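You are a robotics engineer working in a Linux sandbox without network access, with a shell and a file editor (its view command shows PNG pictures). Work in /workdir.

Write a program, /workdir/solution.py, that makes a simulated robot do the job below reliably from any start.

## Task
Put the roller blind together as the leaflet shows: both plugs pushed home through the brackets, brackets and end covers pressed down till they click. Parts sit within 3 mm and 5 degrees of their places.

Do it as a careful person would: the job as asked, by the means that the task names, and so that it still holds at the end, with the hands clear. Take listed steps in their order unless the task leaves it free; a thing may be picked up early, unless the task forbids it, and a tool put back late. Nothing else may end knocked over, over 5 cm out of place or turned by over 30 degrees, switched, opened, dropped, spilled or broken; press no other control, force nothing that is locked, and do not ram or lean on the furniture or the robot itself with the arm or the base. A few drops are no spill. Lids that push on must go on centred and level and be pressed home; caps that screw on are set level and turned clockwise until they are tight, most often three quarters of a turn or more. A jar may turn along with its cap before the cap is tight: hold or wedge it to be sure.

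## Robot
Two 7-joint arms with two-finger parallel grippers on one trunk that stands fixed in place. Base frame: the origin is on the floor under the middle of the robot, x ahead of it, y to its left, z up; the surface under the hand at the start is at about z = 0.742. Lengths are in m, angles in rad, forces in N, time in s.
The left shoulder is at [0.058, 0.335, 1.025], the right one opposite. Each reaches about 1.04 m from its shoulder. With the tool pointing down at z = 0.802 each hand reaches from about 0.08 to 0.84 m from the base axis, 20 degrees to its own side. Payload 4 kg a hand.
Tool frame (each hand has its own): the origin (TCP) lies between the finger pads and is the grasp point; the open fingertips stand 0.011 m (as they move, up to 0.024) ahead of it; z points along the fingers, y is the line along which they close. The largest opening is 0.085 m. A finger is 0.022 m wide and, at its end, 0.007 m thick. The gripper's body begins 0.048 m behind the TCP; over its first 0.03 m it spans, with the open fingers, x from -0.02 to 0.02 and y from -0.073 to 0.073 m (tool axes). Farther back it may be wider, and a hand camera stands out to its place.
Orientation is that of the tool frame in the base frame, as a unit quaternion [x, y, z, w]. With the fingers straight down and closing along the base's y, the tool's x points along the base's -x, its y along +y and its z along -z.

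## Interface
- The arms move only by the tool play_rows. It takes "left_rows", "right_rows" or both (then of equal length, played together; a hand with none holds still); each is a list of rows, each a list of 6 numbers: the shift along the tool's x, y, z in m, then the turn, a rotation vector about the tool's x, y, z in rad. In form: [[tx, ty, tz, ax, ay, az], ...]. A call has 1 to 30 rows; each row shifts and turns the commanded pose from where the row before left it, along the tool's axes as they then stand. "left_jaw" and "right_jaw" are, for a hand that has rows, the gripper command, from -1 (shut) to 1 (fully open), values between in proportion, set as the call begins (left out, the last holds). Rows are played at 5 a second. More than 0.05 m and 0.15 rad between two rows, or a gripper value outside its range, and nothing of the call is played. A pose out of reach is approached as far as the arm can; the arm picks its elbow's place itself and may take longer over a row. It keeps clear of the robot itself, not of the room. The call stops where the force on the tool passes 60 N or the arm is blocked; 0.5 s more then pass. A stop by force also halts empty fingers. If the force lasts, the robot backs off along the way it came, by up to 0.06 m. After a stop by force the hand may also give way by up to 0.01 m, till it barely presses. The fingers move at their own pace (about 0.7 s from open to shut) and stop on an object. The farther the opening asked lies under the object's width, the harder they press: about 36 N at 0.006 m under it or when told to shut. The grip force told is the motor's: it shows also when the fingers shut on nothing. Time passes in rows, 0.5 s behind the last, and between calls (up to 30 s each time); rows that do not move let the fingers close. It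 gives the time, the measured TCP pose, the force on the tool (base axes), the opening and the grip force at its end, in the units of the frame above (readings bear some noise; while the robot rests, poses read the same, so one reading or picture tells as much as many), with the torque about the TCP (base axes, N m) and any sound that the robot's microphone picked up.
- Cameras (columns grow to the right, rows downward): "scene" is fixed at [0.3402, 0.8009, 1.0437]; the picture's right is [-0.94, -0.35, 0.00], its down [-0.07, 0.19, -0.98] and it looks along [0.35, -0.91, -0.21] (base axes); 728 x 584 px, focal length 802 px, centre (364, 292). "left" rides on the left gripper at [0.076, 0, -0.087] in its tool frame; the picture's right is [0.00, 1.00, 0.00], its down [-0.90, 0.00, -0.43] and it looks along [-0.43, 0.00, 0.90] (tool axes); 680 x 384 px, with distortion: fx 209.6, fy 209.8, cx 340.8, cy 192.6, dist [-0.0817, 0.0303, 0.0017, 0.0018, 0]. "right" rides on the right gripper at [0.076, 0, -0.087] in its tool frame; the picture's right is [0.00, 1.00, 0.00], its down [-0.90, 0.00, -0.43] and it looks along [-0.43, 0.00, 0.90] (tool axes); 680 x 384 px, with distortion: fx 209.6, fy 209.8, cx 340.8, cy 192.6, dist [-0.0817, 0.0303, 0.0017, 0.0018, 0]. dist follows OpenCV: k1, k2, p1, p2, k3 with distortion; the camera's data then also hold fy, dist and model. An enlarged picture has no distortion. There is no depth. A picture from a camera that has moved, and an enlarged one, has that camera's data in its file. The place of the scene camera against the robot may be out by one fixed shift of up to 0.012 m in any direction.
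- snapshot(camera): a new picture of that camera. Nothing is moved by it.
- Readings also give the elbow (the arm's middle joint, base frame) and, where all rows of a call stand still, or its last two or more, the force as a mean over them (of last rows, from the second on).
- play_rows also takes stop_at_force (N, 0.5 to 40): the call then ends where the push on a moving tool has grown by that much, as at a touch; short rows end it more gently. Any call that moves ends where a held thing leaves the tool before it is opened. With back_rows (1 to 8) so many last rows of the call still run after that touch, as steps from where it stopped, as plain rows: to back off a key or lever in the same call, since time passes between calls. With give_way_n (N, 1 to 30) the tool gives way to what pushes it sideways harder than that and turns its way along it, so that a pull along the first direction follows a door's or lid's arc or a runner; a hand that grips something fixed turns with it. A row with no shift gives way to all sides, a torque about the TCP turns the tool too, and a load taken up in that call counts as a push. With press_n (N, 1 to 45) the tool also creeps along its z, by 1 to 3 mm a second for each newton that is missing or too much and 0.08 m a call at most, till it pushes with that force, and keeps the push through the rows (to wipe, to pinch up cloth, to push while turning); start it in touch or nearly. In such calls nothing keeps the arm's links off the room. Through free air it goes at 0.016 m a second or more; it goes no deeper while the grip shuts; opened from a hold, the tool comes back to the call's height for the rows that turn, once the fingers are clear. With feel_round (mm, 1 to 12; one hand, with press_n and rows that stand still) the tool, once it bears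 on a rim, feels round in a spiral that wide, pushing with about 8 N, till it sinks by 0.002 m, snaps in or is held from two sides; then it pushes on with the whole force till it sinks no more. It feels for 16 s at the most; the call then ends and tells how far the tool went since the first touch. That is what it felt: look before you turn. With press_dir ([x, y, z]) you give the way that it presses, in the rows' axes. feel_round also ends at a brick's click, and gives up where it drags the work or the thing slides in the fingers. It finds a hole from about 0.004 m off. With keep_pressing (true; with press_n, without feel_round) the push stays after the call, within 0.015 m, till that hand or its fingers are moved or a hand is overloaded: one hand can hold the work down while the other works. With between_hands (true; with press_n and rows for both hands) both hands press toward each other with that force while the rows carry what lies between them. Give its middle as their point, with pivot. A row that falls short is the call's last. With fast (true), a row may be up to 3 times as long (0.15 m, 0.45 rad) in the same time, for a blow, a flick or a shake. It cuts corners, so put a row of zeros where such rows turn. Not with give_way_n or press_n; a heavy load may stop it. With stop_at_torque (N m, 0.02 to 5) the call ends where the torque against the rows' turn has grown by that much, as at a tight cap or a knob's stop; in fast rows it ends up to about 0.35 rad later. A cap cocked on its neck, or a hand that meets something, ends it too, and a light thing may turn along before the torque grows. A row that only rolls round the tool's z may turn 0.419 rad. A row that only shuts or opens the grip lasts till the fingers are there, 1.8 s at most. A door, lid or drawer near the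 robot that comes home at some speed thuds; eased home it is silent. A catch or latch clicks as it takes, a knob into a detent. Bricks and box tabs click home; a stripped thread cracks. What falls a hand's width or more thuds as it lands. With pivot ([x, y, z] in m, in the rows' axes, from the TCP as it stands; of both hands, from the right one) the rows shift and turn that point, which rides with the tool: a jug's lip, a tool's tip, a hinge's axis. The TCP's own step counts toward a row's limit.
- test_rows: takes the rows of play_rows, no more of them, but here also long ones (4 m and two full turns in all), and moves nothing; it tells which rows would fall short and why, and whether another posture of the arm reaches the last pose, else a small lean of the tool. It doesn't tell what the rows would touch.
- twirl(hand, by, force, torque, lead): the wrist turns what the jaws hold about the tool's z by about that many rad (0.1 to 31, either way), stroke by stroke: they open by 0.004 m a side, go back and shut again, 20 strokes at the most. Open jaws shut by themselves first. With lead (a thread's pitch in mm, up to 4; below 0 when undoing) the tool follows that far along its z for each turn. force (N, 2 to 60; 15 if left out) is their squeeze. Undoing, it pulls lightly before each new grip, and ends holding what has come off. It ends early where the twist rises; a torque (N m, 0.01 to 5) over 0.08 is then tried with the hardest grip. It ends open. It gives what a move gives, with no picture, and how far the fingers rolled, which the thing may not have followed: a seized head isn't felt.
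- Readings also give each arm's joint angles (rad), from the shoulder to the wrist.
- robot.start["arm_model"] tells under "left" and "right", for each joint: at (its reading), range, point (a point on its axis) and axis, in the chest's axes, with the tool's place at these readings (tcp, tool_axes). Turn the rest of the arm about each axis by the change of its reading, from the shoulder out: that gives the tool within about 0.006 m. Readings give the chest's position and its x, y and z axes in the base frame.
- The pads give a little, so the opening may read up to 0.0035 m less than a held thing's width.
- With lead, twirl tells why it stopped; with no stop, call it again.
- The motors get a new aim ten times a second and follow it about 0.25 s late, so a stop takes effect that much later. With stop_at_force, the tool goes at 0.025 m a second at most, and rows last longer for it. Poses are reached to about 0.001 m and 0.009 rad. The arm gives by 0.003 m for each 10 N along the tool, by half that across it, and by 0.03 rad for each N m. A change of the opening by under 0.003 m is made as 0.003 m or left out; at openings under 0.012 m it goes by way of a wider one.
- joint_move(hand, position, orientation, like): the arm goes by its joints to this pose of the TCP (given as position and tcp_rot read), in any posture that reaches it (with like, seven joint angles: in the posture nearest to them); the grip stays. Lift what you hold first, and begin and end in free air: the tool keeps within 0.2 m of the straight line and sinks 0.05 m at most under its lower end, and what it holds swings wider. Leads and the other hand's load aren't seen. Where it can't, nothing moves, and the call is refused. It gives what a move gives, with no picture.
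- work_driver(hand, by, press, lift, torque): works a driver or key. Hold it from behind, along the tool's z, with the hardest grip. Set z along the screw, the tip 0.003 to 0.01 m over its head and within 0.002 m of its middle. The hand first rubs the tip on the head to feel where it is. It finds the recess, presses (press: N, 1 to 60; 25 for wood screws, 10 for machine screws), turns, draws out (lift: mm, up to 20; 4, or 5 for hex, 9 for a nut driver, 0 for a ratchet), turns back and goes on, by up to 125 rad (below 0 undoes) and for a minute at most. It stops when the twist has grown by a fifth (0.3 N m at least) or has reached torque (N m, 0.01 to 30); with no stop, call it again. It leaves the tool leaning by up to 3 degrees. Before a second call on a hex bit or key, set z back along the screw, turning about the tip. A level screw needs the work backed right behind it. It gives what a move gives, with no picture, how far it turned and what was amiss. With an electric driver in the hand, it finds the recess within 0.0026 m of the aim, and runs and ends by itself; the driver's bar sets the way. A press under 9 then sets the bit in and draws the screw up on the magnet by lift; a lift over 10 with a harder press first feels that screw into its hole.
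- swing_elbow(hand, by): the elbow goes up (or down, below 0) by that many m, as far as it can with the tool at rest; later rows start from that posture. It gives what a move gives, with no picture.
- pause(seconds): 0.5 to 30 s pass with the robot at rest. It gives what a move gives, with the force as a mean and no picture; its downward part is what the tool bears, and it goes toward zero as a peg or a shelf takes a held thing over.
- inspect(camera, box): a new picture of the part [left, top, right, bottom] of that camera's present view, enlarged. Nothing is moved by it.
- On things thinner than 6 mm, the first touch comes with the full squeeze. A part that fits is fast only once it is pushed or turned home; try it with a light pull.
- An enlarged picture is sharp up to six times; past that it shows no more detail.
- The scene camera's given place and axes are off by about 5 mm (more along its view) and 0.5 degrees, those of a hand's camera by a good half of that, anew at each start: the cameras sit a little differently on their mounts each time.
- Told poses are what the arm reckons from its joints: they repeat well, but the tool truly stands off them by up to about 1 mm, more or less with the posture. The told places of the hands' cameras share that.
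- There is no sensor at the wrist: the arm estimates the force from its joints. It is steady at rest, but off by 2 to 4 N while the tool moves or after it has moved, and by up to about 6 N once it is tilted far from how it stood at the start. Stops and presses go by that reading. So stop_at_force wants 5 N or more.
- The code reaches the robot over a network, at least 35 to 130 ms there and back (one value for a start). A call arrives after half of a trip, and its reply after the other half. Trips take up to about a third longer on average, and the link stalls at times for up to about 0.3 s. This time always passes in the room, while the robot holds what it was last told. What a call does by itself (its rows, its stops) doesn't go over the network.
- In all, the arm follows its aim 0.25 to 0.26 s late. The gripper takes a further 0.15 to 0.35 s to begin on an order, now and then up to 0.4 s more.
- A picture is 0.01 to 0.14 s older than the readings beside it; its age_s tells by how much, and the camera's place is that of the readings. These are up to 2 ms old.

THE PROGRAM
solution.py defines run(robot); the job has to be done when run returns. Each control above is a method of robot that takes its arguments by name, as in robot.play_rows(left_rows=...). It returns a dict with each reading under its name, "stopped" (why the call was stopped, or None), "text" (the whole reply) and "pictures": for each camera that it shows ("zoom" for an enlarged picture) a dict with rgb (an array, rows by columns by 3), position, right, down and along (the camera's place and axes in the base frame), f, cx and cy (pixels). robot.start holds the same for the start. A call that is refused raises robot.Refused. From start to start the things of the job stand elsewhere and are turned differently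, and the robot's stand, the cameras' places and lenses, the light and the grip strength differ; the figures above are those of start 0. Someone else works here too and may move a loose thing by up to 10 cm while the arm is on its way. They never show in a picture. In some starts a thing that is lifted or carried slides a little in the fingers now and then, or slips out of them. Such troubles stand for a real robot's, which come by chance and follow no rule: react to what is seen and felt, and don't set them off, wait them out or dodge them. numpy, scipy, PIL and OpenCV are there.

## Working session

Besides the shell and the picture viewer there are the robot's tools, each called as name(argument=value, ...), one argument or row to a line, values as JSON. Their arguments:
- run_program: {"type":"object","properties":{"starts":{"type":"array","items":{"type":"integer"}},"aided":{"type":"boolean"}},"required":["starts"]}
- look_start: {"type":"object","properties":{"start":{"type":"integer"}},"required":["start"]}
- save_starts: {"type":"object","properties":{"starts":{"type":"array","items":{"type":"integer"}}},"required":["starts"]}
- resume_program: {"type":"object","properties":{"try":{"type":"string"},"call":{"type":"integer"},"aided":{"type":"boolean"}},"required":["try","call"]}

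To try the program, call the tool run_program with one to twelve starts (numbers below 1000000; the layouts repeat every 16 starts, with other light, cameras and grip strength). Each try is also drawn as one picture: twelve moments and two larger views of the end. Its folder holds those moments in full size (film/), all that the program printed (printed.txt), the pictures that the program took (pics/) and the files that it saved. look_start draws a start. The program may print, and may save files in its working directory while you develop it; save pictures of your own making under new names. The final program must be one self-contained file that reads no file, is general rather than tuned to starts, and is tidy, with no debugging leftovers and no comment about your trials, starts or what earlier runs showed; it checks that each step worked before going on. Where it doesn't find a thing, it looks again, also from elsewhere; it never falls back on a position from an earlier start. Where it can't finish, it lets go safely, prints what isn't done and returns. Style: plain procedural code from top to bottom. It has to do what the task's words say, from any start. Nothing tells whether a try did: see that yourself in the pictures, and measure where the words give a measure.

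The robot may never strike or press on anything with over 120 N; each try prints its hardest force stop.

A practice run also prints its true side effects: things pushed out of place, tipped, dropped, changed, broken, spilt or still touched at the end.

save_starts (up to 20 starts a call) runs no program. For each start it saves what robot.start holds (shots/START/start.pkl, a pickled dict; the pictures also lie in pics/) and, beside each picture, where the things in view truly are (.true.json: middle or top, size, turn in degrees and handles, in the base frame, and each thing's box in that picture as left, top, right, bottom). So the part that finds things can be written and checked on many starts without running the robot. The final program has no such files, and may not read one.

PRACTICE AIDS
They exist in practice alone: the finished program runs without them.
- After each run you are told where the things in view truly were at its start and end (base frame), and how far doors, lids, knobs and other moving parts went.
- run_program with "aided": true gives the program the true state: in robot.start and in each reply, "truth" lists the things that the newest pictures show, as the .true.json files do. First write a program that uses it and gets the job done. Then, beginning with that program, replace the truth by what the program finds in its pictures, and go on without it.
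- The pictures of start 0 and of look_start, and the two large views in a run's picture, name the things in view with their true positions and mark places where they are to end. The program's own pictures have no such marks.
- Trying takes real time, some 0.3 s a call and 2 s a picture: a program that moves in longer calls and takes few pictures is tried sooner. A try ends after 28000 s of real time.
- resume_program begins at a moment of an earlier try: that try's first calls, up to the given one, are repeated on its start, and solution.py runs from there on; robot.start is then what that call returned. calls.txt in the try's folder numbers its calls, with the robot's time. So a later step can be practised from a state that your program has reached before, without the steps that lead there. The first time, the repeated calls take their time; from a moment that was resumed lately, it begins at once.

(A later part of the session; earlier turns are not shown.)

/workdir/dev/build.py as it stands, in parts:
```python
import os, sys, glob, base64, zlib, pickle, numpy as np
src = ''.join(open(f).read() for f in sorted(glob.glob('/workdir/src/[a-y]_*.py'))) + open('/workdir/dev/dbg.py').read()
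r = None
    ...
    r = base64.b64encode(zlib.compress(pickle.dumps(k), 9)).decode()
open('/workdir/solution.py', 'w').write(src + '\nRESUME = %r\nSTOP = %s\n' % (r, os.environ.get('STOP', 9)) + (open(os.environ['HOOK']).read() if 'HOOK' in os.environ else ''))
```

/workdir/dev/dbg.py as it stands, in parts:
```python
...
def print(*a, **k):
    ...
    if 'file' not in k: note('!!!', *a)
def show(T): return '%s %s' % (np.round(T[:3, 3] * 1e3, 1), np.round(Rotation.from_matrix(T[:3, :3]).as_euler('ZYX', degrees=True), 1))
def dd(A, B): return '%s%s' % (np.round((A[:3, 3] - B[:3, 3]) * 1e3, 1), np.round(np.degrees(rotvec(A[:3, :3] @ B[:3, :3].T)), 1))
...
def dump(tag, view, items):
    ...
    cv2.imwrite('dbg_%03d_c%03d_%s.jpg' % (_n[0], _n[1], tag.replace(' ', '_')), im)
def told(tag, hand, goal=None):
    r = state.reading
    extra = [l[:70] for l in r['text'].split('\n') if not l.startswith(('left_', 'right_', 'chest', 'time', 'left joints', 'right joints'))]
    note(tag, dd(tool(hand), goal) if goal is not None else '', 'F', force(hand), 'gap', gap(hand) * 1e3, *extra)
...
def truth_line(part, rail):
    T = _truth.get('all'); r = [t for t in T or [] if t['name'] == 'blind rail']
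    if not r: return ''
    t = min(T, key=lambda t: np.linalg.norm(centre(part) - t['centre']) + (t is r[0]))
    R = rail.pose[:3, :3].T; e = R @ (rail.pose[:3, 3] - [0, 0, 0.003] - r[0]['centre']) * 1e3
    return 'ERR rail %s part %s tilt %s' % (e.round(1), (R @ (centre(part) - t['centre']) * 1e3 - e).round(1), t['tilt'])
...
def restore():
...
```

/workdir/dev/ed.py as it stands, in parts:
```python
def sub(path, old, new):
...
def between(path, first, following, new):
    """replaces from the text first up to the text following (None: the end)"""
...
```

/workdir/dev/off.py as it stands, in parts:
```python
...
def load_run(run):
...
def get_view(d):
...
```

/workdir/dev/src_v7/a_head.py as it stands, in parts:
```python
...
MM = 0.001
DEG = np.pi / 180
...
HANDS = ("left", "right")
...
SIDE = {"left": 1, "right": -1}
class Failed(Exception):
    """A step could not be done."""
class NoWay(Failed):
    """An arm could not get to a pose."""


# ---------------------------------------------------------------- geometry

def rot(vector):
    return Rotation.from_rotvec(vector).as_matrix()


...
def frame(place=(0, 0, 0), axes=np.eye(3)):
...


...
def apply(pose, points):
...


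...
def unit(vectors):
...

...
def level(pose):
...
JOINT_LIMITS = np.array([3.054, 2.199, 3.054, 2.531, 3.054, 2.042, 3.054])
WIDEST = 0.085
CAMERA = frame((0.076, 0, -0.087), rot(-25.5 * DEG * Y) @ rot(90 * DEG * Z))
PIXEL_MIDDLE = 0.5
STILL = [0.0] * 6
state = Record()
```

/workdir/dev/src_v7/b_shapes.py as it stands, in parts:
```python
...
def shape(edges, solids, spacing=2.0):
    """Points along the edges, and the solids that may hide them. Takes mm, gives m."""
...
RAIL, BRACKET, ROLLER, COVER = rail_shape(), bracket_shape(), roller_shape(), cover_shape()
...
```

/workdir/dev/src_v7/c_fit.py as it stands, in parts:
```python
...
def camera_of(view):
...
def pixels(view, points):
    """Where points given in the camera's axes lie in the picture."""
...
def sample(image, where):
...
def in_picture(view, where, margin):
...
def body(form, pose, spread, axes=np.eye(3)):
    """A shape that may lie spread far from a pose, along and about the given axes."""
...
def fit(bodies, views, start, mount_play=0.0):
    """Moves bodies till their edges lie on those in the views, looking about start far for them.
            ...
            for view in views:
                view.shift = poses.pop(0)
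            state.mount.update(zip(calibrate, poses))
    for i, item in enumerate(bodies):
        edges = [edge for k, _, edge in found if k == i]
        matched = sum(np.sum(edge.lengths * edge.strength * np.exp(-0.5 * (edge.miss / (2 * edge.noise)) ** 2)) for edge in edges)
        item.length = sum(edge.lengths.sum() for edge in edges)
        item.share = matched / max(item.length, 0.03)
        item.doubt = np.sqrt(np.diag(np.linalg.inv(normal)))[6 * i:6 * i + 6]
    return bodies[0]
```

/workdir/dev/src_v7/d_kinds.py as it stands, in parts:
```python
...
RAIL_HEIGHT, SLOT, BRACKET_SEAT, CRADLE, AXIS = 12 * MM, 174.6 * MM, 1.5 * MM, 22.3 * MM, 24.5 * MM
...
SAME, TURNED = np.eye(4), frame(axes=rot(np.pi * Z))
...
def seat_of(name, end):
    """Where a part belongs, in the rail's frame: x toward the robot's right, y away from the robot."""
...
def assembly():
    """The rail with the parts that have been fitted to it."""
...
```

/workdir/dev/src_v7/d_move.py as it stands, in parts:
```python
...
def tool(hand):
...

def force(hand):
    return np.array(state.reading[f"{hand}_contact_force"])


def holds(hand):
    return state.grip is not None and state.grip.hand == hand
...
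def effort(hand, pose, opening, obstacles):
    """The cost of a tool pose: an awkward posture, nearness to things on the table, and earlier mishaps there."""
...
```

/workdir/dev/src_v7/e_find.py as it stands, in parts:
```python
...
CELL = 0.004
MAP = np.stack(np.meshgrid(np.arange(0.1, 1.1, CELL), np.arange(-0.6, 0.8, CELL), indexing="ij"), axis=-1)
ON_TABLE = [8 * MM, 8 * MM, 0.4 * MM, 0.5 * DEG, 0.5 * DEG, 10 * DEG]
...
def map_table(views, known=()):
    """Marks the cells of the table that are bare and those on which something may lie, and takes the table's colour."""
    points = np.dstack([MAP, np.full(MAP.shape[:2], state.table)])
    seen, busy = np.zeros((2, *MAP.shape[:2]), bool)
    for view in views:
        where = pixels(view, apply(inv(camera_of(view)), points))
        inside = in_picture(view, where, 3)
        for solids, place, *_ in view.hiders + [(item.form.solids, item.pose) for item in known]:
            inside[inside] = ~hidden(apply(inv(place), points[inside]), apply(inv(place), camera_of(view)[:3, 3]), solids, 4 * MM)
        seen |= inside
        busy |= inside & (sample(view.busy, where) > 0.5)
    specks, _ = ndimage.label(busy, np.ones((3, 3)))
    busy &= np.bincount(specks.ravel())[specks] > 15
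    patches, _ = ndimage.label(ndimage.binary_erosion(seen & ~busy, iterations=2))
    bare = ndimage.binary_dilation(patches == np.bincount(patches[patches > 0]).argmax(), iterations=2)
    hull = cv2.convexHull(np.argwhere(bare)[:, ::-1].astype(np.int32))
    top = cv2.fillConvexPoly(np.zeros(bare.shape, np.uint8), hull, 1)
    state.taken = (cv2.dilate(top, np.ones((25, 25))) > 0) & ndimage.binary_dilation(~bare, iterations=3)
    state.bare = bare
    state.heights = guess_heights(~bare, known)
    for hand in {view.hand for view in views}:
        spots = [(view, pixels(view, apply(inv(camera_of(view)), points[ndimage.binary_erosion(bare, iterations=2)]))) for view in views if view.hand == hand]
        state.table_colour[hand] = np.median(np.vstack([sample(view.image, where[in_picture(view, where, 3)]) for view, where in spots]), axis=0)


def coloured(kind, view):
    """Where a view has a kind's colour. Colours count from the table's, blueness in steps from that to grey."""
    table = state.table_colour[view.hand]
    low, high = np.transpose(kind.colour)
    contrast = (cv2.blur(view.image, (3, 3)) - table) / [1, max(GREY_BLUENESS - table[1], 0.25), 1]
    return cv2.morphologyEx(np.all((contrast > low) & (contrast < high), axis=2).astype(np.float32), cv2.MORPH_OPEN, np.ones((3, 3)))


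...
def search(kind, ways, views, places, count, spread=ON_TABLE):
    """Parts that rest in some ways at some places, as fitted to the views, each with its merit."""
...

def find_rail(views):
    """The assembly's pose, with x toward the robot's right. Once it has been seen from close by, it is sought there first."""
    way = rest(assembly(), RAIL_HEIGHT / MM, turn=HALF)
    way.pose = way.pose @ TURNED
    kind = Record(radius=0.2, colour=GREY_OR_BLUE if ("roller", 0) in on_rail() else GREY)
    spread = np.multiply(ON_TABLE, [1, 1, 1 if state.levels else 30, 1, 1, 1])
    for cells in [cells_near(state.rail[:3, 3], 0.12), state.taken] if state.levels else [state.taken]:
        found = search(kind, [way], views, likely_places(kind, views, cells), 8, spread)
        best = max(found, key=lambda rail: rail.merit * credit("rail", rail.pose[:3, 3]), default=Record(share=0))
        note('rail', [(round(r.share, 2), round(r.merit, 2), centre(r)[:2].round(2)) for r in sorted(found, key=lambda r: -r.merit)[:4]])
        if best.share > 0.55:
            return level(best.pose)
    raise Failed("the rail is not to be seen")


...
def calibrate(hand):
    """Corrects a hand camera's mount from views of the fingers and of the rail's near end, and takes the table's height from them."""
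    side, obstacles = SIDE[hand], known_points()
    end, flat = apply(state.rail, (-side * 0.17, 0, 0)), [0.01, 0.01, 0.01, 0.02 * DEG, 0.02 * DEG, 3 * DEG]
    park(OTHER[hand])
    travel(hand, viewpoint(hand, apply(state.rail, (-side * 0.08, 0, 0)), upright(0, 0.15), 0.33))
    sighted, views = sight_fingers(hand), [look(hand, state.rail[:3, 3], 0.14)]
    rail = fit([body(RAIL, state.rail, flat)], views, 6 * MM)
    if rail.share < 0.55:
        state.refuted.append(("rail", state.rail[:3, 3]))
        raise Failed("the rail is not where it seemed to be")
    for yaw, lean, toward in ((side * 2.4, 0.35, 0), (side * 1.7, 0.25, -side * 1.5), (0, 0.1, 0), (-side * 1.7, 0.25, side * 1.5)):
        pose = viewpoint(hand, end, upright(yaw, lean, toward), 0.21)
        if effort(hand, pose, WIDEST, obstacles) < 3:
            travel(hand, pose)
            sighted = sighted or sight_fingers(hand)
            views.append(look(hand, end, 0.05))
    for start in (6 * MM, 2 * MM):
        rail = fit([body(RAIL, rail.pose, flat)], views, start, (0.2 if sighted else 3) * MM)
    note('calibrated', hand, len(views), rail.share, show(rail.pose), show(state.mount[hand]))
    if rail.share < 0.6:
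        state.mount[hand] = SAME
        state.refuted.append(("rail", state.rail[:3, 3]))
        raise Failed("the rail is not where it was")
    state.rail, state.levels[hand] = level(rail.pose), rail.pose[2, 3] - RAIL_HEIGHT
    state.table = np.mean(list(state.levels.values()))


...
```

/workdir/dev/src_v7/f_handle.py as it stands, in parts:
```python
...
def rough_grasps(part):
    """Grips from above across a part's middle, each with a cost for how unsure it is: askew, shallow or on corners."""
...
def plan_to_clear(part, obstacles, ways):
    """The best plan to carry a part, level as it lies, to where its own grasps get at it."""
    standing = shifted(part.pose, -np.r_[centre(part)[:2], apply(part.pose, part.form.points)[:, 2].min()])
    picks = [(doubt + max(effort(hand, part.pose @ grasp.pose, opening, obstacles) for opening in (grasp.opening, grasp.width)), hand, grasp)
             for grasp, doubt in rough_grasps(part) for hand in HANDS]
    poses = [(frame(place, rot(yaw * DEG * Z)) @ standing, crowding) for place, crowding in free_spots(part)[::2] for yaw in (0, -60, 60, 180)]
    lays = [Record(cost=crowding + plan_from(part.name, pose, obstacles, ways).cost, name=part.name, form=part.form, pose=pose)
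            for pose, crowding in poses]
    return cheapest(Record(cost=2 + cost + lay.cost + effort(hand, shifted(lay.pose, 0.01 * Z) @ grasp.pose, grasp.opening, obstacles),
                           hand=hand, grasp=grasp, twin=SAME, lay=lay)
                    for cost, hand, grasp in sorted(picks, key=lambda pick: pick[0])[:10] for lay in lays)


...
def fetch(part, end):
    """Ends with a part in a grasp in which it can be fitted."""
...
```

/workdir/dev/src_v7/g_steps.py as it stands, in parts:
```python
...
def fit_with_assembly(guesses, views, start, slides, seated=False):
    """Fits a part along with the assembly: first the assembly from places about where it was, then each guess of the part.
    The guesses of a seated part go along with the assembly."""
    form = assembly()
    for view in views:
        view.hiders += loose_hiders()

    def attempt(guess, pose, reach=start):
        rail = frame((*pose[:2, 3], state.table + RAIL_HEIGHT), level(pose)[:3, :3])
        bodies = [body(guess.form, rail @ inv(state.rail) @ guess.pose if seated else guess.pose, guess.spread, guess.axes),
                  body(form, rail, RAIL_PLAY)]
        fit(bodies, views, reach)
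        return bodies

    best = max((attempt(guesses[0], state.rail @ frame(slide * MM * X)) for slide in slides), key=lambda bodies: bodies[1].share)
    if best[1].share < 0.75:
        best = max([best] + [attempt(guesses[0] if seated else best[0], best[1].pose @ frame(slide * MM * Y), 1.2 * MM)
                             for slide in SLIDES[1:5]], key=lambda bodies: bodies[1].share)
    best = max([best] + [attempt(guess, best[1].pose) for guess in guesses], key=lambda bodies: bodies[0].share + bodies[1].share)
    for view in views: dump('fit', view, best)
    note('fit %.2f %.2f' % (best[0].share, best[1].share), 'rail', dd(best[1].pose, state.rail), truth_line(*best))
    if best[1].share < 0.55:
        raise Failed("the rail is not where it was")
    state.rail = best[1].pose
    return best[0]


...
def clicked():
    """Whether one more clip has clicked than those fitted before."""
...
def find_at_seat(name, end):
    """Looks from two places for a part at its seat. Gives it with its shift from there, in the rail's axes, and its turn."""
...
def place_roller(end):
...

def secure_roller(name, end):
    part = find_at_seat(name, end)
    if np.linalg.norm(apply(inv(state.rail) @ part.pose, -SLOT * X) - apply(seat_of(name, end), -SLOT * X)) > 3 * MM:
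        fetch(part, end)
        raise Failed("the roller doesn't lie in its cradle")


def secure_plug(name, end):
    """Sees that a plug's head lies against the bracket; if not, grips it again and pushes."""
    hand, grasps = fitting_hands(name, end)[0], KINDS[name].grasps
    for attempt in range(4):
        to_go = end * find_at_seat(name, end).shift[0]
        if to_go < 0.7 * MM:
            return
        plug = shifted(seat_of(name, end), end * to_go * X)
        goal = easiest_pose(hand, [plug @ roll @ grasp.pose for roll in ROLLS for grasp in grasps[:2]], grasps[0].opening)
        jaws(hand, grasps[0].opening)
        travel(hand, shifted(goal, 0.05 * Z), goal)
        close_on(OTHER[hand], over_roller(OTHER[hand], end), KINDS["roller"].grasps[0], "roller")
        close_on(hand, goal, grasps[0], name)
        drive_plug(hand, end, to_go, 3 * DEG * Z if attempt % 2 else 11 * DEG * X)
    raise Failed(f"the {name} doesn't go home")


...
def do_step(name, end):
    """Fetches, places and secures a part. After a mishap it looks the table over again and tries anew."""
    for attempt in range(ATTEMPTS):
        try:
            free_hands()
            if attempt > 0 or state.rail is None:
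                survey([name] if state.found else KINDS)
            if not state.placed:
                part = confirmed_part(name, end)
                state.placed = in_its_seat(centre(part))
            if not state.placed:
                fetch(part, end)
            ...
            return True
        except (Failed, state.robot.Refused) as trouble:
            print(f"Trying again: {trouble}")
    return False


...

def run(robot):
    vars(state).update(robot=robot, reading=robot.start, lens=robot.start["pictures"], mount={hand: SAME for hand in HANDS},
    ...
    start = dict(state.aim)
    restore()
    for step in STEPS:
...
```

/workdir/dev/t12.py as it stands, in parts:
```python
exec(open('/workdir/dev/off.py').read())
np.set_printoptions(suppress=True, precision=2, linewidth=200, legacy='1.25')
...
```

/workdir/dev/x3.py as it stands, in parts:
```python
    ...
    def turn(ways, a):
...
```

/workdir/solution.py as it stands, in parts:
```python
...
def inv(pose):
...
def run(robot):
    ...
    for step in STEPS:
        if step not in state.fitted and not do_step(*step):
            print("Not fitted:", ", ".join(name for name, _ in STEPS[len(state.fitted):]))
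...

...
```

```bash
cd /workdir && python3 - <<'E'
exec(open('/workdir/dev/ed.py').read())
sub('e_find.py','''def find_rail(views):
''','''def fit_along(rail, views, start):
    """The best fit of the rail from places along its length, since its slots' edges look like its ends."""
    guesses = [body(rail.form, rail.pose @ frame(by * MM * X), rail.spread) for by in range(-35, 36, 7)]
    best = max((fit([guess], views, start) for guess in guesses), key=lambda item: item.share)
    for view in views:
        view.shift = SAME
    return best


def find_rail(views):
''')
sub('e_find.py','''            return level(best.pose)
''','''            return level(fit_along(best, views, 4 * MM).pose)
''')
sub('e_find.py','''    rail = fit([body(RAIL, state.rail, flat)], views, 6 * MM)
''','''    rail = fit_along(fit([body(RAIL, state.rail, flat)], views, 6 * MM), views, 3 * MM)
''')
E
cat dev/vis.py | head; cat > dev/t13.py <<'E'
exec(open('/workdir/dev/off.py').read())
flat = [0.01, 0.01, 0.01, 0.02 * DEG, 0.02 * DEG, 3 * DEG]
for run in sys.argv[1:]:
    L = list(load_run(run).values())
    T = [t for d in L for t in d['truth'] or [] if t['name'] == 'blind rail'][0]
    def err(p): return ((p[:3, 3] - T['centre']) @ p[:3, 0] * 1e3).round(1)
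    line = run
    views = [get_view(d) for d in L[:6]]
    pose = L[6]['rail']
    sp = np.multiply(ON_TABLE, [1, 1, 30, 1, 1, 1])
    res = sorted([(round(f.share, 2), err(f.pose)) for f in (fit([body(RAIL, pose @ frame(by * MM * X), sp)], views, 4 * MM) for by in range(-35, 36, 7))], reverse=True)
    line += ' survey %s next %s' % (res[0], [r for r in res if abs(r[1] - res[0][1]) > 4][0])
    for k in [7] + [i + 1 for i in range(8, 20) if L[i]['meta']['hand'] == 'right'][:1]:
        v = [get_view(L[k])]
        r0 = fit([body(RAIL, L[k]['rail'], flat)], v, 6 * MM)
        res = sorted([(round(f.share, 2), err(f.pose)) for f in (fit([body(RAIL, r0.pose @ frame(by * MM * X), flat)], v, 3 * MM) for by in range(-35, 36, 7))], reverse=True)
        line += ' | cal %s next %s' % (res[0], [r for r in res if abs(r[1] - res[0][1]) > 4][0])
    print(line.replace('np.float64', ''), flush=True)
E
python3 dev/t13.py $(ls runs | grep 046_)
```

```text
import sys, pickle, glob, json
sys.path.insert(0, '/workdir/dev')
from mont import mont
for f in sorted(glob.glob('/workdir/src/[a-y]_*.py')): exec(compile(open(f).read(), f, 'exec'))
if 'state' not in globals():
    state = Record(); PIXEL_MIDDLE = 0.5
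state.mount = {h: np.eye(4) for h in HANDS}
np.set_printoptions(suppress=True, precision=2, linewidth=170)
def to_bgr(view):
    l, b, r = np.moveaxis(view.image, 2, 0); b = b / 3; r = r / 2
046_start64 survey ((0.79), (-4.0)) next ((0.68), (-26.0)) | cal ((0.88), (0.0)) next ((0.85), (-7.0)) | cal ((0.9), (-0.6)) next ((0.76), (5.3))
046_start65 survey ((0.78), (-0.2)) next ((0.67), (-29.4)) | cal ((0.87), (1.4)) next ((0.86), (-5.5)) | cal ((0.9), (0.4)) next ((0.78), (6.6))
046_start66 survey ((0.79), (2.3)) next ((0.72), (6.5)) | cal ((0.92), (-0.4)) next ((0.75), (7.3)) | cal ((0.94), (-0.4)) next ((0.79), (6.2))
046_start67 survey ((0.6), (5.2)) next ((0.54), (17.3)) | cal ((0.9), (2.6)) next ((0.76), (28.1)) | cal ((0.96), (-0.6)) next ((0.79), (6.2))
046_start68 survey ((0.72), (-0.3)) next ((0.65), (-22.2)) | cal ((0.87), (2.3)) next ((0.87), (-4.3)) | cal ((0.92), (1.2)) next ((0.77), (7.2))
046_start69 survey ((0.7), (-1.5)) next ((0.63), (3.3)) | cal ((0.95), (2.4)) next ((0.78), (-4.5)) | cal ((0.96), (-1.1)) next ((0.81), (5.7))
046_start70 survey ((0.78), (3.3)) next ((0.69), (-3.4)) | cal ((0.94), (2.3)) next ((0.77), (-4.3)) | cal ((0.9), (-0.9)) next ((0.84), (4.7))
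046_start71 survey ((0.72), (-2.1)) next ((0.62), (26.7)) | cal ((0.95), (-0.1)) next ((0.79), (-6.8)) | cal ((0.92), (-0.7)) next ((0.78), (6.4))
046_start72 survey ((0.7), (-2.2)) next ((0.69), (4.6)) | cal ((0.94), (0.6)) next ((0.77), (-6.2)) | cal ((0.89), (1.8)) next ((0.84), (7.4))
046_start73 survey ((0.66), (0.7)) next ((0.58), (5.3)) | cal ((0.96), (0.5)) next ((0.79), (-6.5)) | cal ((0.89), (-0.3)) next ((0.83), (5.2))
046_start74 survey ((0.81), (4.6)) next ((0.73), (11.5)) | cal ((0.93), (1.2)) next ((0.77), (-5.5)) | cal ((0.86), (-0.6)) next ((0.84), (5.5))
046_start75 survey ((0.72), (-2.6)) next ((0.64), (26.5)) | cal ((0.94), (-2.4)) next ((0.78), (-9.0)) | cal ((0.91), (-0.5)) next ((0.77), (5.6))
```

```bash
cd /workdir && grep -h calibrated runs/04*/log.txt | awk '{print $6}' | sort -n | uniq -c | tr '\n' ' '; echo; cat > dev/t14.py <<'E'
exec(open('/workdir/dev/off.py').read())
flat = [0.01, 0.01, 0.01, 0.02 * DEG, 0.02 * DEG, 3 * DEG]
for run in sys.argv[1:]:
    L = list(load_run(run).values())
    T = [t for d in L for t in d['truth'] or [] if t['name'] == 'blind rail'][0]
    def err(p): return ((p[:3, 3] - T['centre']) @ p[:3, 0] * 1e3).round(1)
    line = run
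    for k in [7] + [i + 1 for i in range(8, 20) if L[i]['meta']['hand'] == 'right'][:1]:
        hand = L[k]['meta']['hand']; n = 1
        while n < 5 and L[k + n]['meta']['hand'] == hand and np.allclose(L[k + n]['rail'], L[k]['rail']): n += 1
        line += ' |'
        for off in (0, -7, 7):
            v = [get_view(d) for d in L[k:k + n]]
            r = fit_along(fit([body(RAIL, L[k]['rail'], flat)], v[:1], 6 * MM), v[:1], 3 * MM)
            r.pose = r.pose @ frame((off - err(r.pose)) * MM * X)
            for start in (6 * MM, 2 * MM): r = fit([body(RAIL, r.pose, flat)], v, start, 0.2 * MM)
            line += ' %.2f/%.1f' % (r.share, err(r.pose))
    print(line, flush=True)
E
python3 dev/t14.py $(ls runs | grep 046_)
```

```text
      1 0.63       1 0.71       1 0.87       4 0.88       5 0.89       7 0.9       5 0.91      14 0.92      19 0.93      14 0.94       8 0.95       1 0.96 
046_start64 | 0.88/-1.2 0.88/-1.2 0.89/-1.2 | 0.93/-0.1 0.93/-0.1 0.93/-0.1
046_start65 | 0.84/0.2 0.84/0.2 0.84/0.2 | 0.94/-0.1 0.94/-0.1 0.94/-0.1
046_start66 | 0.93/0.5 0.93/0.4 0.93/0.4 | 0.94/-0.4 0.94/-0.4 0.94/-0.4
046_start67 | 0.89/0.7 0.89/0.7 0.89/0.7 | 0.94/0.4 0.94/0.4 0.94/0.4
046_start68 | 0.88/-0.1 0.88/-0.1 0.88/-0.1 | 0.95/-1.4 0.95/-1.4 0.95/-1.4
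046_start69 | 0.93/0.2 0.93/0.2 0.93/0.2 | 0.93/-0.4 0.93/-0.3 0.93/-0.4
046_start70 | 0.94/0.4 0.94/0.4 0.94/0.4 | 0.91/-0.0 0.91/-0.0 0.91/-0.0
046_start71 | 0.93/0.1 0.93/0.1 0.93/0.1 | 0.93/-0.1 0.93/-0.1 0.93/-0.1
046_start72 | 0.92/0.1 0.92/0.1 0.92/0.1 | 0.90/-0.2 0.90/-0.2 0.90/-0.2
046_start73 | 0.94/0.0 0.94/0.0 0.94/0.0 | 0.90/-0.2 0.90/-0.2 0.90/-0.2
046_start74 | 0.93/0.7 0.93/0.7 0.93/0.7 | 0.91/0.1 0.91/0.1 0.91/0.1
046_start75 | 0.95/-1.1 0.95/-1.1 0.95/-1.1 | 0.93/-1.0 0.93/-1.0 0.93/-1.0
```

look_start(
  start=3,
)

```text
time: 0.0
left_position: [0.5145, 0.4111, 0.9885]
left_tcp_rot: [0.0, 1.0, 0.0, 0.0]
left_contact_force: [0.0, 0.0, 0.0]
left_wrist_torque: [0.0, 0.0, 0.0]
left_finger_gap: 0.0853
left_grip_force: 0.1
left_joint angles: [0.264, 0.456, 0.67, 1.545, -0.293, 1.244, -2.69]
left_elbow: [0.2437, 0.2867, 1.401]
right_position: [0.3765, 0.0072, 1.0144]
right_tcp_rot: [0.001, 1.0, 0.0, 0.001]
right_contact_force: [0.0, 0.0, 0.0]
right_wrist_torque: [0.0, 0.0, 0.0]
right_finger_gap: 0.0853
right_grip_force: 0.0
right_joint angles: [0.806, 0.393, -0.012, 1.468, 0.007, 1.281, 2.321]
right_elbow: [0.1752, -0.2169, 1.4142]
chest position: [-0.0, -0.0, 1.0249]
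chest axes: [[1.0, 0.0, 0.0], [0.0, 1.0, 0.0], [0.0, 0.0, 1.0]]
pictures: runs/047_start3/pics/000_scene.png, runs/047_start3/pics/000_right.png, runs/047_start3/pics/000_left.png
```

```bash
cd /workdir && python3 - <<'E'
import cv2, numpy as np
a=cv2.imread('runs/047_start3/pics/000_scene.png'); b=cv2.imread('runs/047_start3/pics/000_left.png')
b=cv2.resize(b,None,fx=1.2,fy=1.2); H=max(a.shape[0],b.shape[0])
cv2.imwrite('/tmp/m.png',np.hstack([np.pad(x,((0,H-x.shape[0]),(0,0),(0,0))) for x in (a,b)]))
E
ls keep dev | tr '\n' ' '; ls /tmp/*leaf* dev/*leaf* 2>/dev/null
```

```text
dev: build.py dbg.py e1.py e2.py e3.py e4.py e5.py ed.py gt.pkl lay.py lg.sh lib0.py lib1.py m.png m0.png m1.png m2.png m3.png mont.py mount0.pkl off.py pl.py sm.sh solution_027.py src_v1 src_v2 src_v3 src_v4 src_v5 src_v6 src_v7 sv.py t1.py t10.py t11.py t12.py t13.py t14.py t2.py t3.py t4.py t5.py t6.py t7.py t8.py t9.py tr.py vis.py x0.py x1.py x2.py x3.py x4.py xb.py  keep: 027_start14 030_start14 030_start2 030_start6 030_start7 035_start21 035_start4 041_start33 041_start34 041_start35 041_start43 041_start44 043_start43 043_start48 046_start64 046_start65 046_start67 046_start69 fing 
```

View /tmp/m.png

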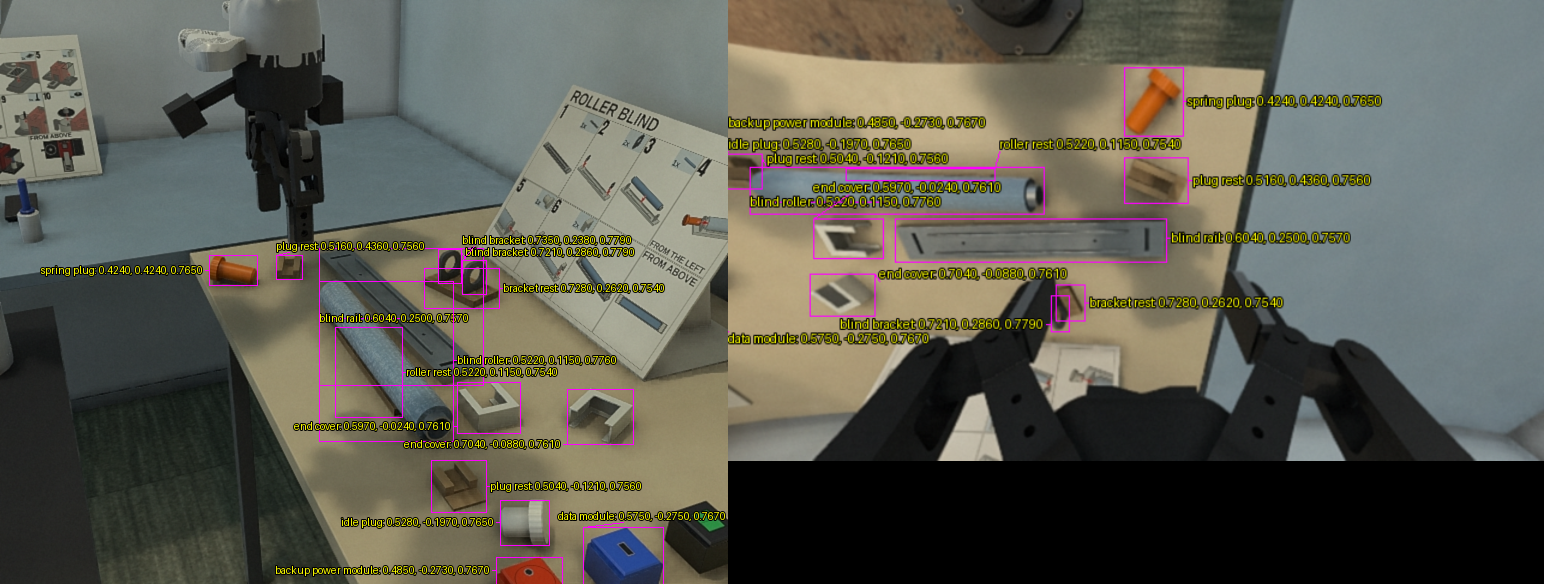

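```bash
cd /workdir && python3 - <<'E'
exec(open('/workdir/dev/ed.py').read())
sub('e_find.py','    if rail.share < 0.6:\n        state.mount[hand] = SAME','    if rail.share < max(0.8 - 0.05 * state.surveys, 0.6):\n        state.mount[hand] = SAME')
sub('c_fit.py','        item.doubt = np.sqrt(np.diag(np.linalg.inv(normal)))[6 * i:6 * i + 6]\n','')
E
cat > dev/final.py <<'E'
import glob, re, ast, builtins
text = ''.join(open(f).read().rstrip('\n').lstrip('\n') + '\n\n\n' for f in sorted(glob.glob('/workdir/src/[a-y]_*.py'))).rstrip() + '\n'
dev = re.compile(r'\s*(note|note_route|note_view|told|checkpoint|restore|for view in views: dump)\(')
text = ''.join(l for l in text.splitlines(True) if not dev.match(l)).replace('step not in state.fitted and ', '')
open('/workdir/solution.py', 'w').write(text)
tree = ast.parse(text)
stored = {n.id for n in ast.walk(tree) if isinstance(n, ast.Name) and not isinstance(n.ctx, ast.Load)} | {n.name for n in ast.walk(tree) if isinstance(n, (ast.FunctionDef, ast.ClassDef, ast.ExceptHandler))} | {n.arg for n in ast.walk(tree) if isinstance(n, ast.arg)} | {a.asname or a.name for n in ast.walk(tree) if isinstance(n, (ast.Import, ast.ImportFrom)) for a in n.names}
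loaded = {n.id for n in ast.walk(tree) if isinstance(n, ast.Name) and isinstance(n.ctx, ast.Load)}
print('undefined', loaded - stored - set(dir(builtins)), 'unused', stored - loaded)
import symtable
top = symtable.symtable(text, 's', 'exec'); G = {s.get_name() for s in top.get_symbols() if s.is_assigned() or s.is_imported() or s.is_namespace()}
def walk(t):
    for s in t.get_symbols():
        if s.is_global() and s.get_name() not in G and not hasattr(builtins, s.get_name()): print('no global', t.get_name(), s.get_name())
    for c in t.get_children(): walk(c)
walk(top)
for f in [n for n in tree.body if isinstance(n, ast.FunctionDef)]:
    st = {n.id for n in ast.walk(f) if isinstance(n, ast.Name) and not isinstance(n.ctx, ast.Load)} | {n.arg for n in ast.walk(f) if isinstance(n, ast.arg)}
    un = st - {n.id for n in ast.walk(f) if isinstance(n, ast.Name) and isinstance(n.ctx, ast.Load)} - {'_'}
    if un: print('unused in', f.name, un)
L = text.splitlines()
print(len(L), 'lines;', {w: sum(len(l) > w for l in L) for w in (120, 130, 140)})
E
python3 dev/final.py; python3 -c "import black" ; python3 -c "import yapf"; python3 -c "import autopep8"; which ruff; python3 --version
```

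```text
undefined set() unused {None, 'run', '_', 'force'}
1861 lines; {120: 103, 130: 39, 140: 12}
Python 3.13.15Traceback (most recent call last):
  File "<string>", line 1, in <module>
    import black
ModuleNotFoundError: No module named 'black'
Traceback (most recent call last):
  File "<string>", line 1, in <module>
    import yapf
ModuleNotFoundError: No module named 'yapf'
Traceback (most recent call last):
  File "<string>", line 1, in <module>
    import autopep8
ModuleNotFoundError: No module named 'autopep8'
which: no ruff in (/usr/local/sbin:/usr/local/bin:/usr/sbin:/usr/bin:/sbin:/bin)
```

```bash
cd /workdir && cat > dev/wrap.py <<'E'
import glob, re, ast, io, tokenize
dev = re.compile(r'\s*(note|note_route|note_view|told|checkpoint|restore|for view in views: dump)\(')
W = 120
def once(text, skip):
    lines = text.splitlines(); stack = []; cands = {}; prev = None
    for t in tokenize.generate_tokens(io.StringIO(text).readline):
        r, c = t.start
        if stack and prev is not None and prev.end[0] == r and t.type not in (tokenize.NL, tokenize.COMMENT):
            pen = {'for': 0, 'if': 1.5, 'or': 1.5, 'and': 1.7, 'else': 2.5}.get(t.string)
            if prev.string == ',': pen = 1
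            if t.string in '+-' and t.string and lines[r - 1][c + 1:c + 2] == ' ': pen = 2
            if t.string in ('*', '@', '/') and lines[r - 1][c + 1:c + 2] == ' ': pen = 3
            head = lines[r - 1][max(stack[-1][1] if stack[-1][0] == r else 0, 0):c]
            if prev.string == ',' and (re.search(r'\bfor [\w, ()*]*$', head) and ' in ' not in head[head.rfind('for '):] or re.search(r'lambda [\w, ]*$', head)): pen = None
            if pen is not None: cands.setdefault(r, []).append((len(stack), pen, c, stack[-1][1] + 1))
        if t.type == tokenize.OP and t.string in '([{': stack.append((r, c))
        if t.type == tokenize.OP and t.string in ')]}': stack.pop()
        if t.type in (tokenize.NL, tokenize.NEWLINE): cands[r] = [x for x in cands.get(r, []) if not any(s[0] == r and s[1] > x[2] for s in stack)]
        prev = t
    for r, l in enumerate(lines, 1):
        if len(l) > W and not dev.match(l) and l not in skip:
            ok = [(4 * d + pen - c / 200, c, ind) for d, pen, c, ind in cands.get(r, []) if c <= W + 1 and ind + len(l) - c <= W and ind < 62 and d <= 2]
            if not ok: skip.append(l); continue
            _, c, ind = min(ok)
            lines[r - 1:r] = [l[:c].rstrip(), ' ' * ind + l[c:]]
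            return '\n'.join(lines) + '\n'
for f in sorted(glob.glob('/workdir/src/[a-y]_*.py')):
    text = old = open(f).read(); skip = []
    while (new := once(text, skip)): text = new
    assert ast.dump(ast.parse(text)) == ast.dump(ast.parse(old))
    open(f, 'w').write(text)
    for l in skip: print(f[13:16], l)
E
cp -r src /tmp/src_pre && python3 dev/wrap.py
```

```text
b_s     """Boxes (lowest and highest corner, in the tool's axes) that hold the fingers, the gripper, the camera and the wrist."""
c_f     keep = (rim | form.sharp & (np.minimum(first, second) > 0) | (first == second) & (first > 0.1)) & (seen[:, 2] > 0.03)
c_f     merit = (middle >= left) * (middle > right) * middle ** 2 / (middle + 0.08) ** 1.5 * np.exp(-0.5 * (steps[1:-1] / spread) ** 2)
d_m     """Calls the robot, keeps count of the clips heard to click in or pop out, and notices when the held part is gone."""
d_m     """The easiest joint angles for a tool pose, if asked near others, and how awkward they are (inf when out of reach)."""
d_m     """Goes to a posture by the joints, first a part of the way where the robot refuses the whole. Tells whether it arrived."""
d_m     """The tool pose from which the camera sees a point at a distance, with the axes leaning outward if the arm needs that."""
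e_f     """How high unknown things may stand on the covered cells: the wider, the higher, and behind the rail as high as the leaflet."""
e_f     inward = ndimage.distance_transform_edt(covered & ~ndimage.binary_fill_holes(ndimage.binary_dilation(marks, iterations=3)), CELL)
e_f         state.table_colour[hand] = np.median(np.vstack([sample(view.image, where[in_picture(view, where, 3)]) for view, where in spots]), axis=0)
e_f                 weights = edge.lengths / np.sqrt(ndimage.uniform_filter1d(np.bincount(direction, edge.lengths, 8), 3, mode="wrap")[direction] + 1e-6)
e_f     """For each way to rest, so many poses at which a part's outline scores best. Gives score, way and pose, the best first."""
e_f     """How much a find counts: more near where such a part was let go, less far off or where a close look has shown none."""
e_f     """The assembly's pose, with x toward the robot's right. Once it has been seen from close by, it is sought there first."""
e_f     """Shifts a camera's mount so that it sees the hand's own open fingers where they are. Tells whether it found them."""
e_f     """Corrects a hand camera's mount from views of the fingers and of the rail's near end, and takes the table's height from them."""
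f_h     """Bare places with room for a part, and their costs. They lie among the places where the table has borne something."""
f_h     """For each option (hand, grasp): the cost of going on from that hold, right to the seat or else by one of the lays."""
f_h     picks = [(doubt + max(effort(hand, part.pose @ grasp.pose, opening, obstacles) for opening in (grasp.opening, grasp.width)), hand, grasp)
f_h     """Looks from three sides for a part that may lean on something or lie on it. Tells the share of its edges that were found."""
f_h     """A loose part of a kind, once a slanted close look has shown it: one that lies in the way, else the one nearest to an end of the rail."""
g_s     """Fits a part along with the assembly: first the assembly from places about where it was, then each guess of the part.
g_s     """Looks from two places for a part at its seat. Gives it with its shift from there, in the rail's axes, and its turn."""
g_s     for side in unit(np.array([(0.15 * SIDE[hand], -0.8, 0.6), (-0.35 * SIDE[hand], 0.35, 0.85)])) @ rot(0.3 * np.sin(2 * state.surveys - 2) * Z):
g_s     """Brings the open hand over the middle of the fitted roller, leaning toward an end. Gives the pose in which it grips."""
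g_s     The plug sits tight, so it is twisted to and fro. The push eases toward home, where a hard one would wrench the bracket."""
g_s         if np.linalg.norm(part.shift) < 1.8 * MM and part.turn < 3.5 * DEG and (clicked() or attempt > 1 and part.shift[2] < 0.5 * MM):
```

```bash
cd /workdir && python3 - <<'E'
exec(open('/workdir/dev/ed.py').read())
sub('b_shapes.py','''"""Boxes (lowest and highest corner, in the tool's axes) that hold the fingers, the gripper, the camera and the wrist."""''','''"""Boxes (lowest and highest corner, in the tool's axes) that hold the fingers, gripper, camera and wrist."""''')
sub('c_fit.py','''    keep = (rim | form.sharp & (np.minimum(first, second) > 0) | (first == second) & (first > 0.1)) & (seen[:, 2] > 0.03)
''','''    crease, marking = form.sharp & (np.minimum(first, second) > 0), (first == second) & (first > 0.1)
    keep = (rim | crease | marking) & (seen[:, 2] > 0.03)
''')
sub('c_fit.py','''    merit = (middle >= left) * (middle > right) * middle ** 2 / (middle + 0.08) ** 1.5 * np.exp(-0.5 * (steps[1:-1] / spread) ** 2)
''','''    peaks = (middle >= left) * (middle > right)
    merit = peaks * middle ** 2 / (middle + 0.08) ** 1.5 * np.exp(-0.5 * (steps[1:-1] / spread) ** 2)
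''')
sub('d_move.py','''"""Calls the robot, keeps count of the clips heard to click in or pop out, and notices when the held part is gone."""''','''"""Calls the robot, counts the clips heard to click in or pop out, and notices when the held part is gone."""''')
sub('d_move.py','''"""The easiest joint angles for a tool pose, if asked near others, and how awkward they are (inf when out of reach)."""''','''"""The easiest joint angles for a tool pose, if asked near others, and their cost (inf when out of reach)."""''')
sub('d_move.py','''"""Goes to a posture by the joints, first a part of the way where the robot refuses the whole. Tells whether it arrived."""''','''"""Goes to a posture by the joints, first a part of the way if the whole is refused. Tells whether it arrived."""''')
sub('d_move.py','''"""The tool pose from which the camera sees a point at a distance, with the axes leaning outward if the arm needs that."""''','''"""The tool pose from which the camera sees a point at a distance, leaning outward if the arm needs that."""''')
sub('d_move.py','''def force(hand):
    return np.array(state.reading[f"{hand}_contact_force"])


''','')
sub('e_find.py','''"""How high unknown things may stand on the covered cells: the wider, the higher, and behind the rail as high as the leaflet."""''','''"""How high unknown things may stand on the covered cells: the wider, the higher, and highest behind the rail."""''')
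sub('e_find.py','''    inward = ndimage.distance_transform_edt(covered & ~ndimage.binary_fill_holes(ndimage.binary_dilation(marks, iterations=3)), CELL)
''','''    unknown = covered & ~ndimage.binary_fill_holes(ndimage.binary_dilation(marks, iterations=3))
    inward = ndimage.distance_transform_edt(unknown, CELL)
''')
between('e_find.py','    for hand in {view.hand for view in views}:','def coloured','''    clear = points[ndimage.binary_erosion(bare, iterations=2)]
    for hand in {view.hand for view in views}:
        spots = [(view, pixels(view, apply(inv(camera_of(view)), clear))) for view in views if view.hand == hand]
        colours = [sample(view.image, where[in_picture(view, where, 3)]) for view, where in spots]
        state.table_colour[hand] = np.median(np.vstack(colours), axis=0)


''')
sub('e_find.py','''                weights = edge.lengths / np.sqrt(ndimage.uniform_filter1d(np.bincount(direction, edge.lengths, 8), 3, mode="wrap")[direction] + 1e-6)
''','''                common = ndimage.uniform_filter1d(np.bincount(direction, edge.lengths, 8), 3, mode="wrap")
                weights = edge.lengths / np.sqrt(common[direction] + 1e-6)
''')
sub('e_find.py','''"""For each way to rest, so many poses at which a part's outline scores best. Gives score, way and pose, the best first."""''','''"""For each way to rest, so many poses where a part's outline scores best: score, way and pose, best first."""''')
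sub('e_find.py','''"""How much a find counts: more near where such a part was let go, less far off or where a close look has shown none."""''','''"""How much a find counts: more where such a part was let go, less far off or where a close look showed none."""''')
sub('e_find.py','''"""The assembly's pose, with x toward the robot's right. Once it has been seen from close by, it is sought there first."""''','''"""The assembly's pose, with x toward the robot's right. Once seen from close by, it is sought there first."""''')
sub('e_find.py','''"""Shifts a camera's mount so that it sees the hand's own open fingers where they are. Tells whether it found them."""''','''"""Shifts a camera's mount so that it sees its hand's open fingers where they are. Tells whether it found them."""''')
sub('e_find.py','''"""Corrects a hand camera's mount from views of the fingers and of the rail's near end, and takes the table's height from them."""''','''"""Finds a hand camera's mount and the table's height from views of the fingers and of the rail's near end."""''')
sub('f_handle.py','''"""Bare places with room for a part, and their costs. They lie among the places where the table has borne something."""''','''"""Bare places with room for a part, and their costs. They lie among places where the table has borne something."""''')
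sub('f_handle.py','''right to the seat or else by one of the lays."""''','''right to the seat or by one of the lays."""''')
between('f_handle.py','    picks = [(doubt','    poses = [(frame(place','''    picks = []
    for (grasp, doubt), hand in itertools.product(rough_grasps(part), HANDS):
        costs = [effort(hand, part.pose @ grasp.pose, opening, obstacles) for opening in (grasp.opening, grasp.width)]
        picks.append((doubt + max(costs), hand, grasp))
''')
sub('f_handle.py','''"""Looks from three sides for a part that may lean on something or lie on it. Tells the share of its edges that were found."""''','''"""Looks from three sides for a part that may lean or lie on something. Tells the share of its edges found."""''')
sub('f_handle.py','''"""A loose part of a kind, once a slanted close look has shown it: one that lies in the way, else the one nearest to an end of the rail."""''','''"""A loose part of a kind, once a slanted close look has shown it.
    One that lies in the way comes first, then the one nearest to an end of the rail."""''')
between('g_steps.py','    """Fits a part along with the assembly:','    form = assembly()','''    """Fits a part along with the assembly: first the assembly from places about where it was, then each guess
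    of the part. The guesses of a seated part go along with the assembly."""
''')
sub('g_steps.py','''Gives it with its shift from there, in the rail's axes, and its turn."""''','''Gives it with its shift, in the rail's axes, and its turn."""''')
sub('g_steps.py','''    for side in unit(np.array([(0.15 * SIDE[hand], -0.8, 0.6), (-0.35 * SIDE[hand], 0.35, 0.85)])) @ rot(0.3 * np.sin(2 * state.surveys - 2) * Z):
''','''    sides = unit(np.array([(0.15 * SIDE[hand], -0.8, 0.6), (-0.35 * SIDE[hand], 0.35, 0.85)]))
    for side in sides @ rot(0.3 * np.sin(2 * state.surveys - 2) * Z):
''')
sub('g_steps.py','''"""Brings the open hand over the middle of the fitted roller, leaning toward an end. Gives the pose in which it grips."""''','''"""Brings the open hand over the fitted roller's middle, leaning toward an end. Gives the pose in which it grips."""''')
sub('g_steps.py','''    The plug sits tight, so it is twisted to and fro. The push eases toward home, where a hard one would wrench the bracket."""''','''    The plug sits tight, so it is twisted to and fro. The push eases toward home to spare the bracket."""''')
sub('g_steps.py','''        if np.linalg.norm(part.shift) < 1.8 * MM and part.turn < 3.5 * DEG and (clicked() or attempt > 1 and part.shift[2] < 0.5 * MM):
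''','''        down = clicked() or attempt > 1 and part.shift[2] < 0.5 * MM
        if down and np.linalg.norm(part.shift) < 1.8 * MM and part.turn < 3.5 * DEG:
''')
between('g_steps.py','def secure_roller','def secure_plug','''def secure_roller(name, end):
    """Sees that the roller lies down between the brackets; if not, takes it up and sets it again."""
    for _ in range(3):
        part = find_at_seat(name, end)
        seen, meant = (apply(pose, -SLOT * X) for pose in (part.pose, state.rail @ seat_of(name, end)))
        if np.linalg.norm(seen - meant) < 3 * MM:
            return
        fetch(part, end)
        place_roller(end)
    raise Failed("the roller doesn't lie down between the brackets")


''')
sub('g_steps.py','''        except (Failed, state.robot.Refused) as trouble:
            print(f"Trying''','''        except (*TROUBLES, state.robot.Refused) as trouble:
            print(f"Trying''')
sub('g_steps.py','''        except (Failed, state.robot.Refused) as trouble:
            print(f"While''','''        except (*TROUBLES, state.robot.Refused) as trouble:
            print(f"While''')
sub('a_head.py','''    """An arm could not get to a pose."""

''','''    """An arm could not get to a pose."""


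# Pictures that show nothing of use can leave a search or a fit without data.
TROUBLES = (Failed, ValueError, IndexError, cv2.error)

''')
between('g_steps.py','def run(robot):','    restore()','''def begin(robot):
    vars(state).update(
        robot=robot,
        reading=robot.start,                     # the newest reply that has readings
        lens=robot.start["pictures"],            # each camera's data
        mount={hand: SAME for hand in HANDS},    # corrections to the hand cameras' told poses
        table=NOMINAL_TABLE,                     # the table's height
        levels={},                               # the same, as each calibrated camera finds it
        table_colour={},                         # as each camera sees it
        bare=None,                               # cells of the map that are clear
        taken=None,                              # cells on which something may lie
        heights=np.zeros(MAP.shape[:2]),         # how high things may stand on each cell
        borne=[],                                # places where the table has borne something
        surveys=0,                               # how often the table has been looked over
        rail=None,                               # the rail's pose
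        found={},                                # the loose parts of each kind, likeliest first
        refuted=[],                              # finds that a close look has not borne out
        last_seen={},                            # where a part of each kind left the fingers
        mishaps={hand: [] for hand in HANDS},    # tool poses at which something went wrong
        grip=None,                               # what is held, and how
        fitted=[],                               # the steps that are done
        placed=False,                            # whether the present step's part is at its seat
        clicks=0,                                # how many clips have been heard to go home
    )
    state.aim = {hand: tool(hand) for hand in HANDS}


def run(robot):
    begin(robot)
    start = dict(state.aim)
''')
sub('a_head.py','WIDEST = 0.085\n','WIDEST = 0.085\nNOMINAL_TABLE = 0.742\n')
sub('/workdir/dev/dbg.py','def show(T)','def force(hand): return np.array(state.reading[f"{hand}_contact_force"])\ndef show(T)') if False else None
s=open('dev/dbg.py').read().replace('def told(tag','def force(hand): return np.array(state.reading[f"{hand}_contact_force"])\ndef told(tag'); open('dev/dbg.py','w').write(s)
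E
python3 dev/wrap.py; python3 dev/final.py; python3 dev/build.py
```

```text
undefined set() unused {None, '_', 'run'}
1975 lines; {120: 0, 130: 0, 140: 0}
```

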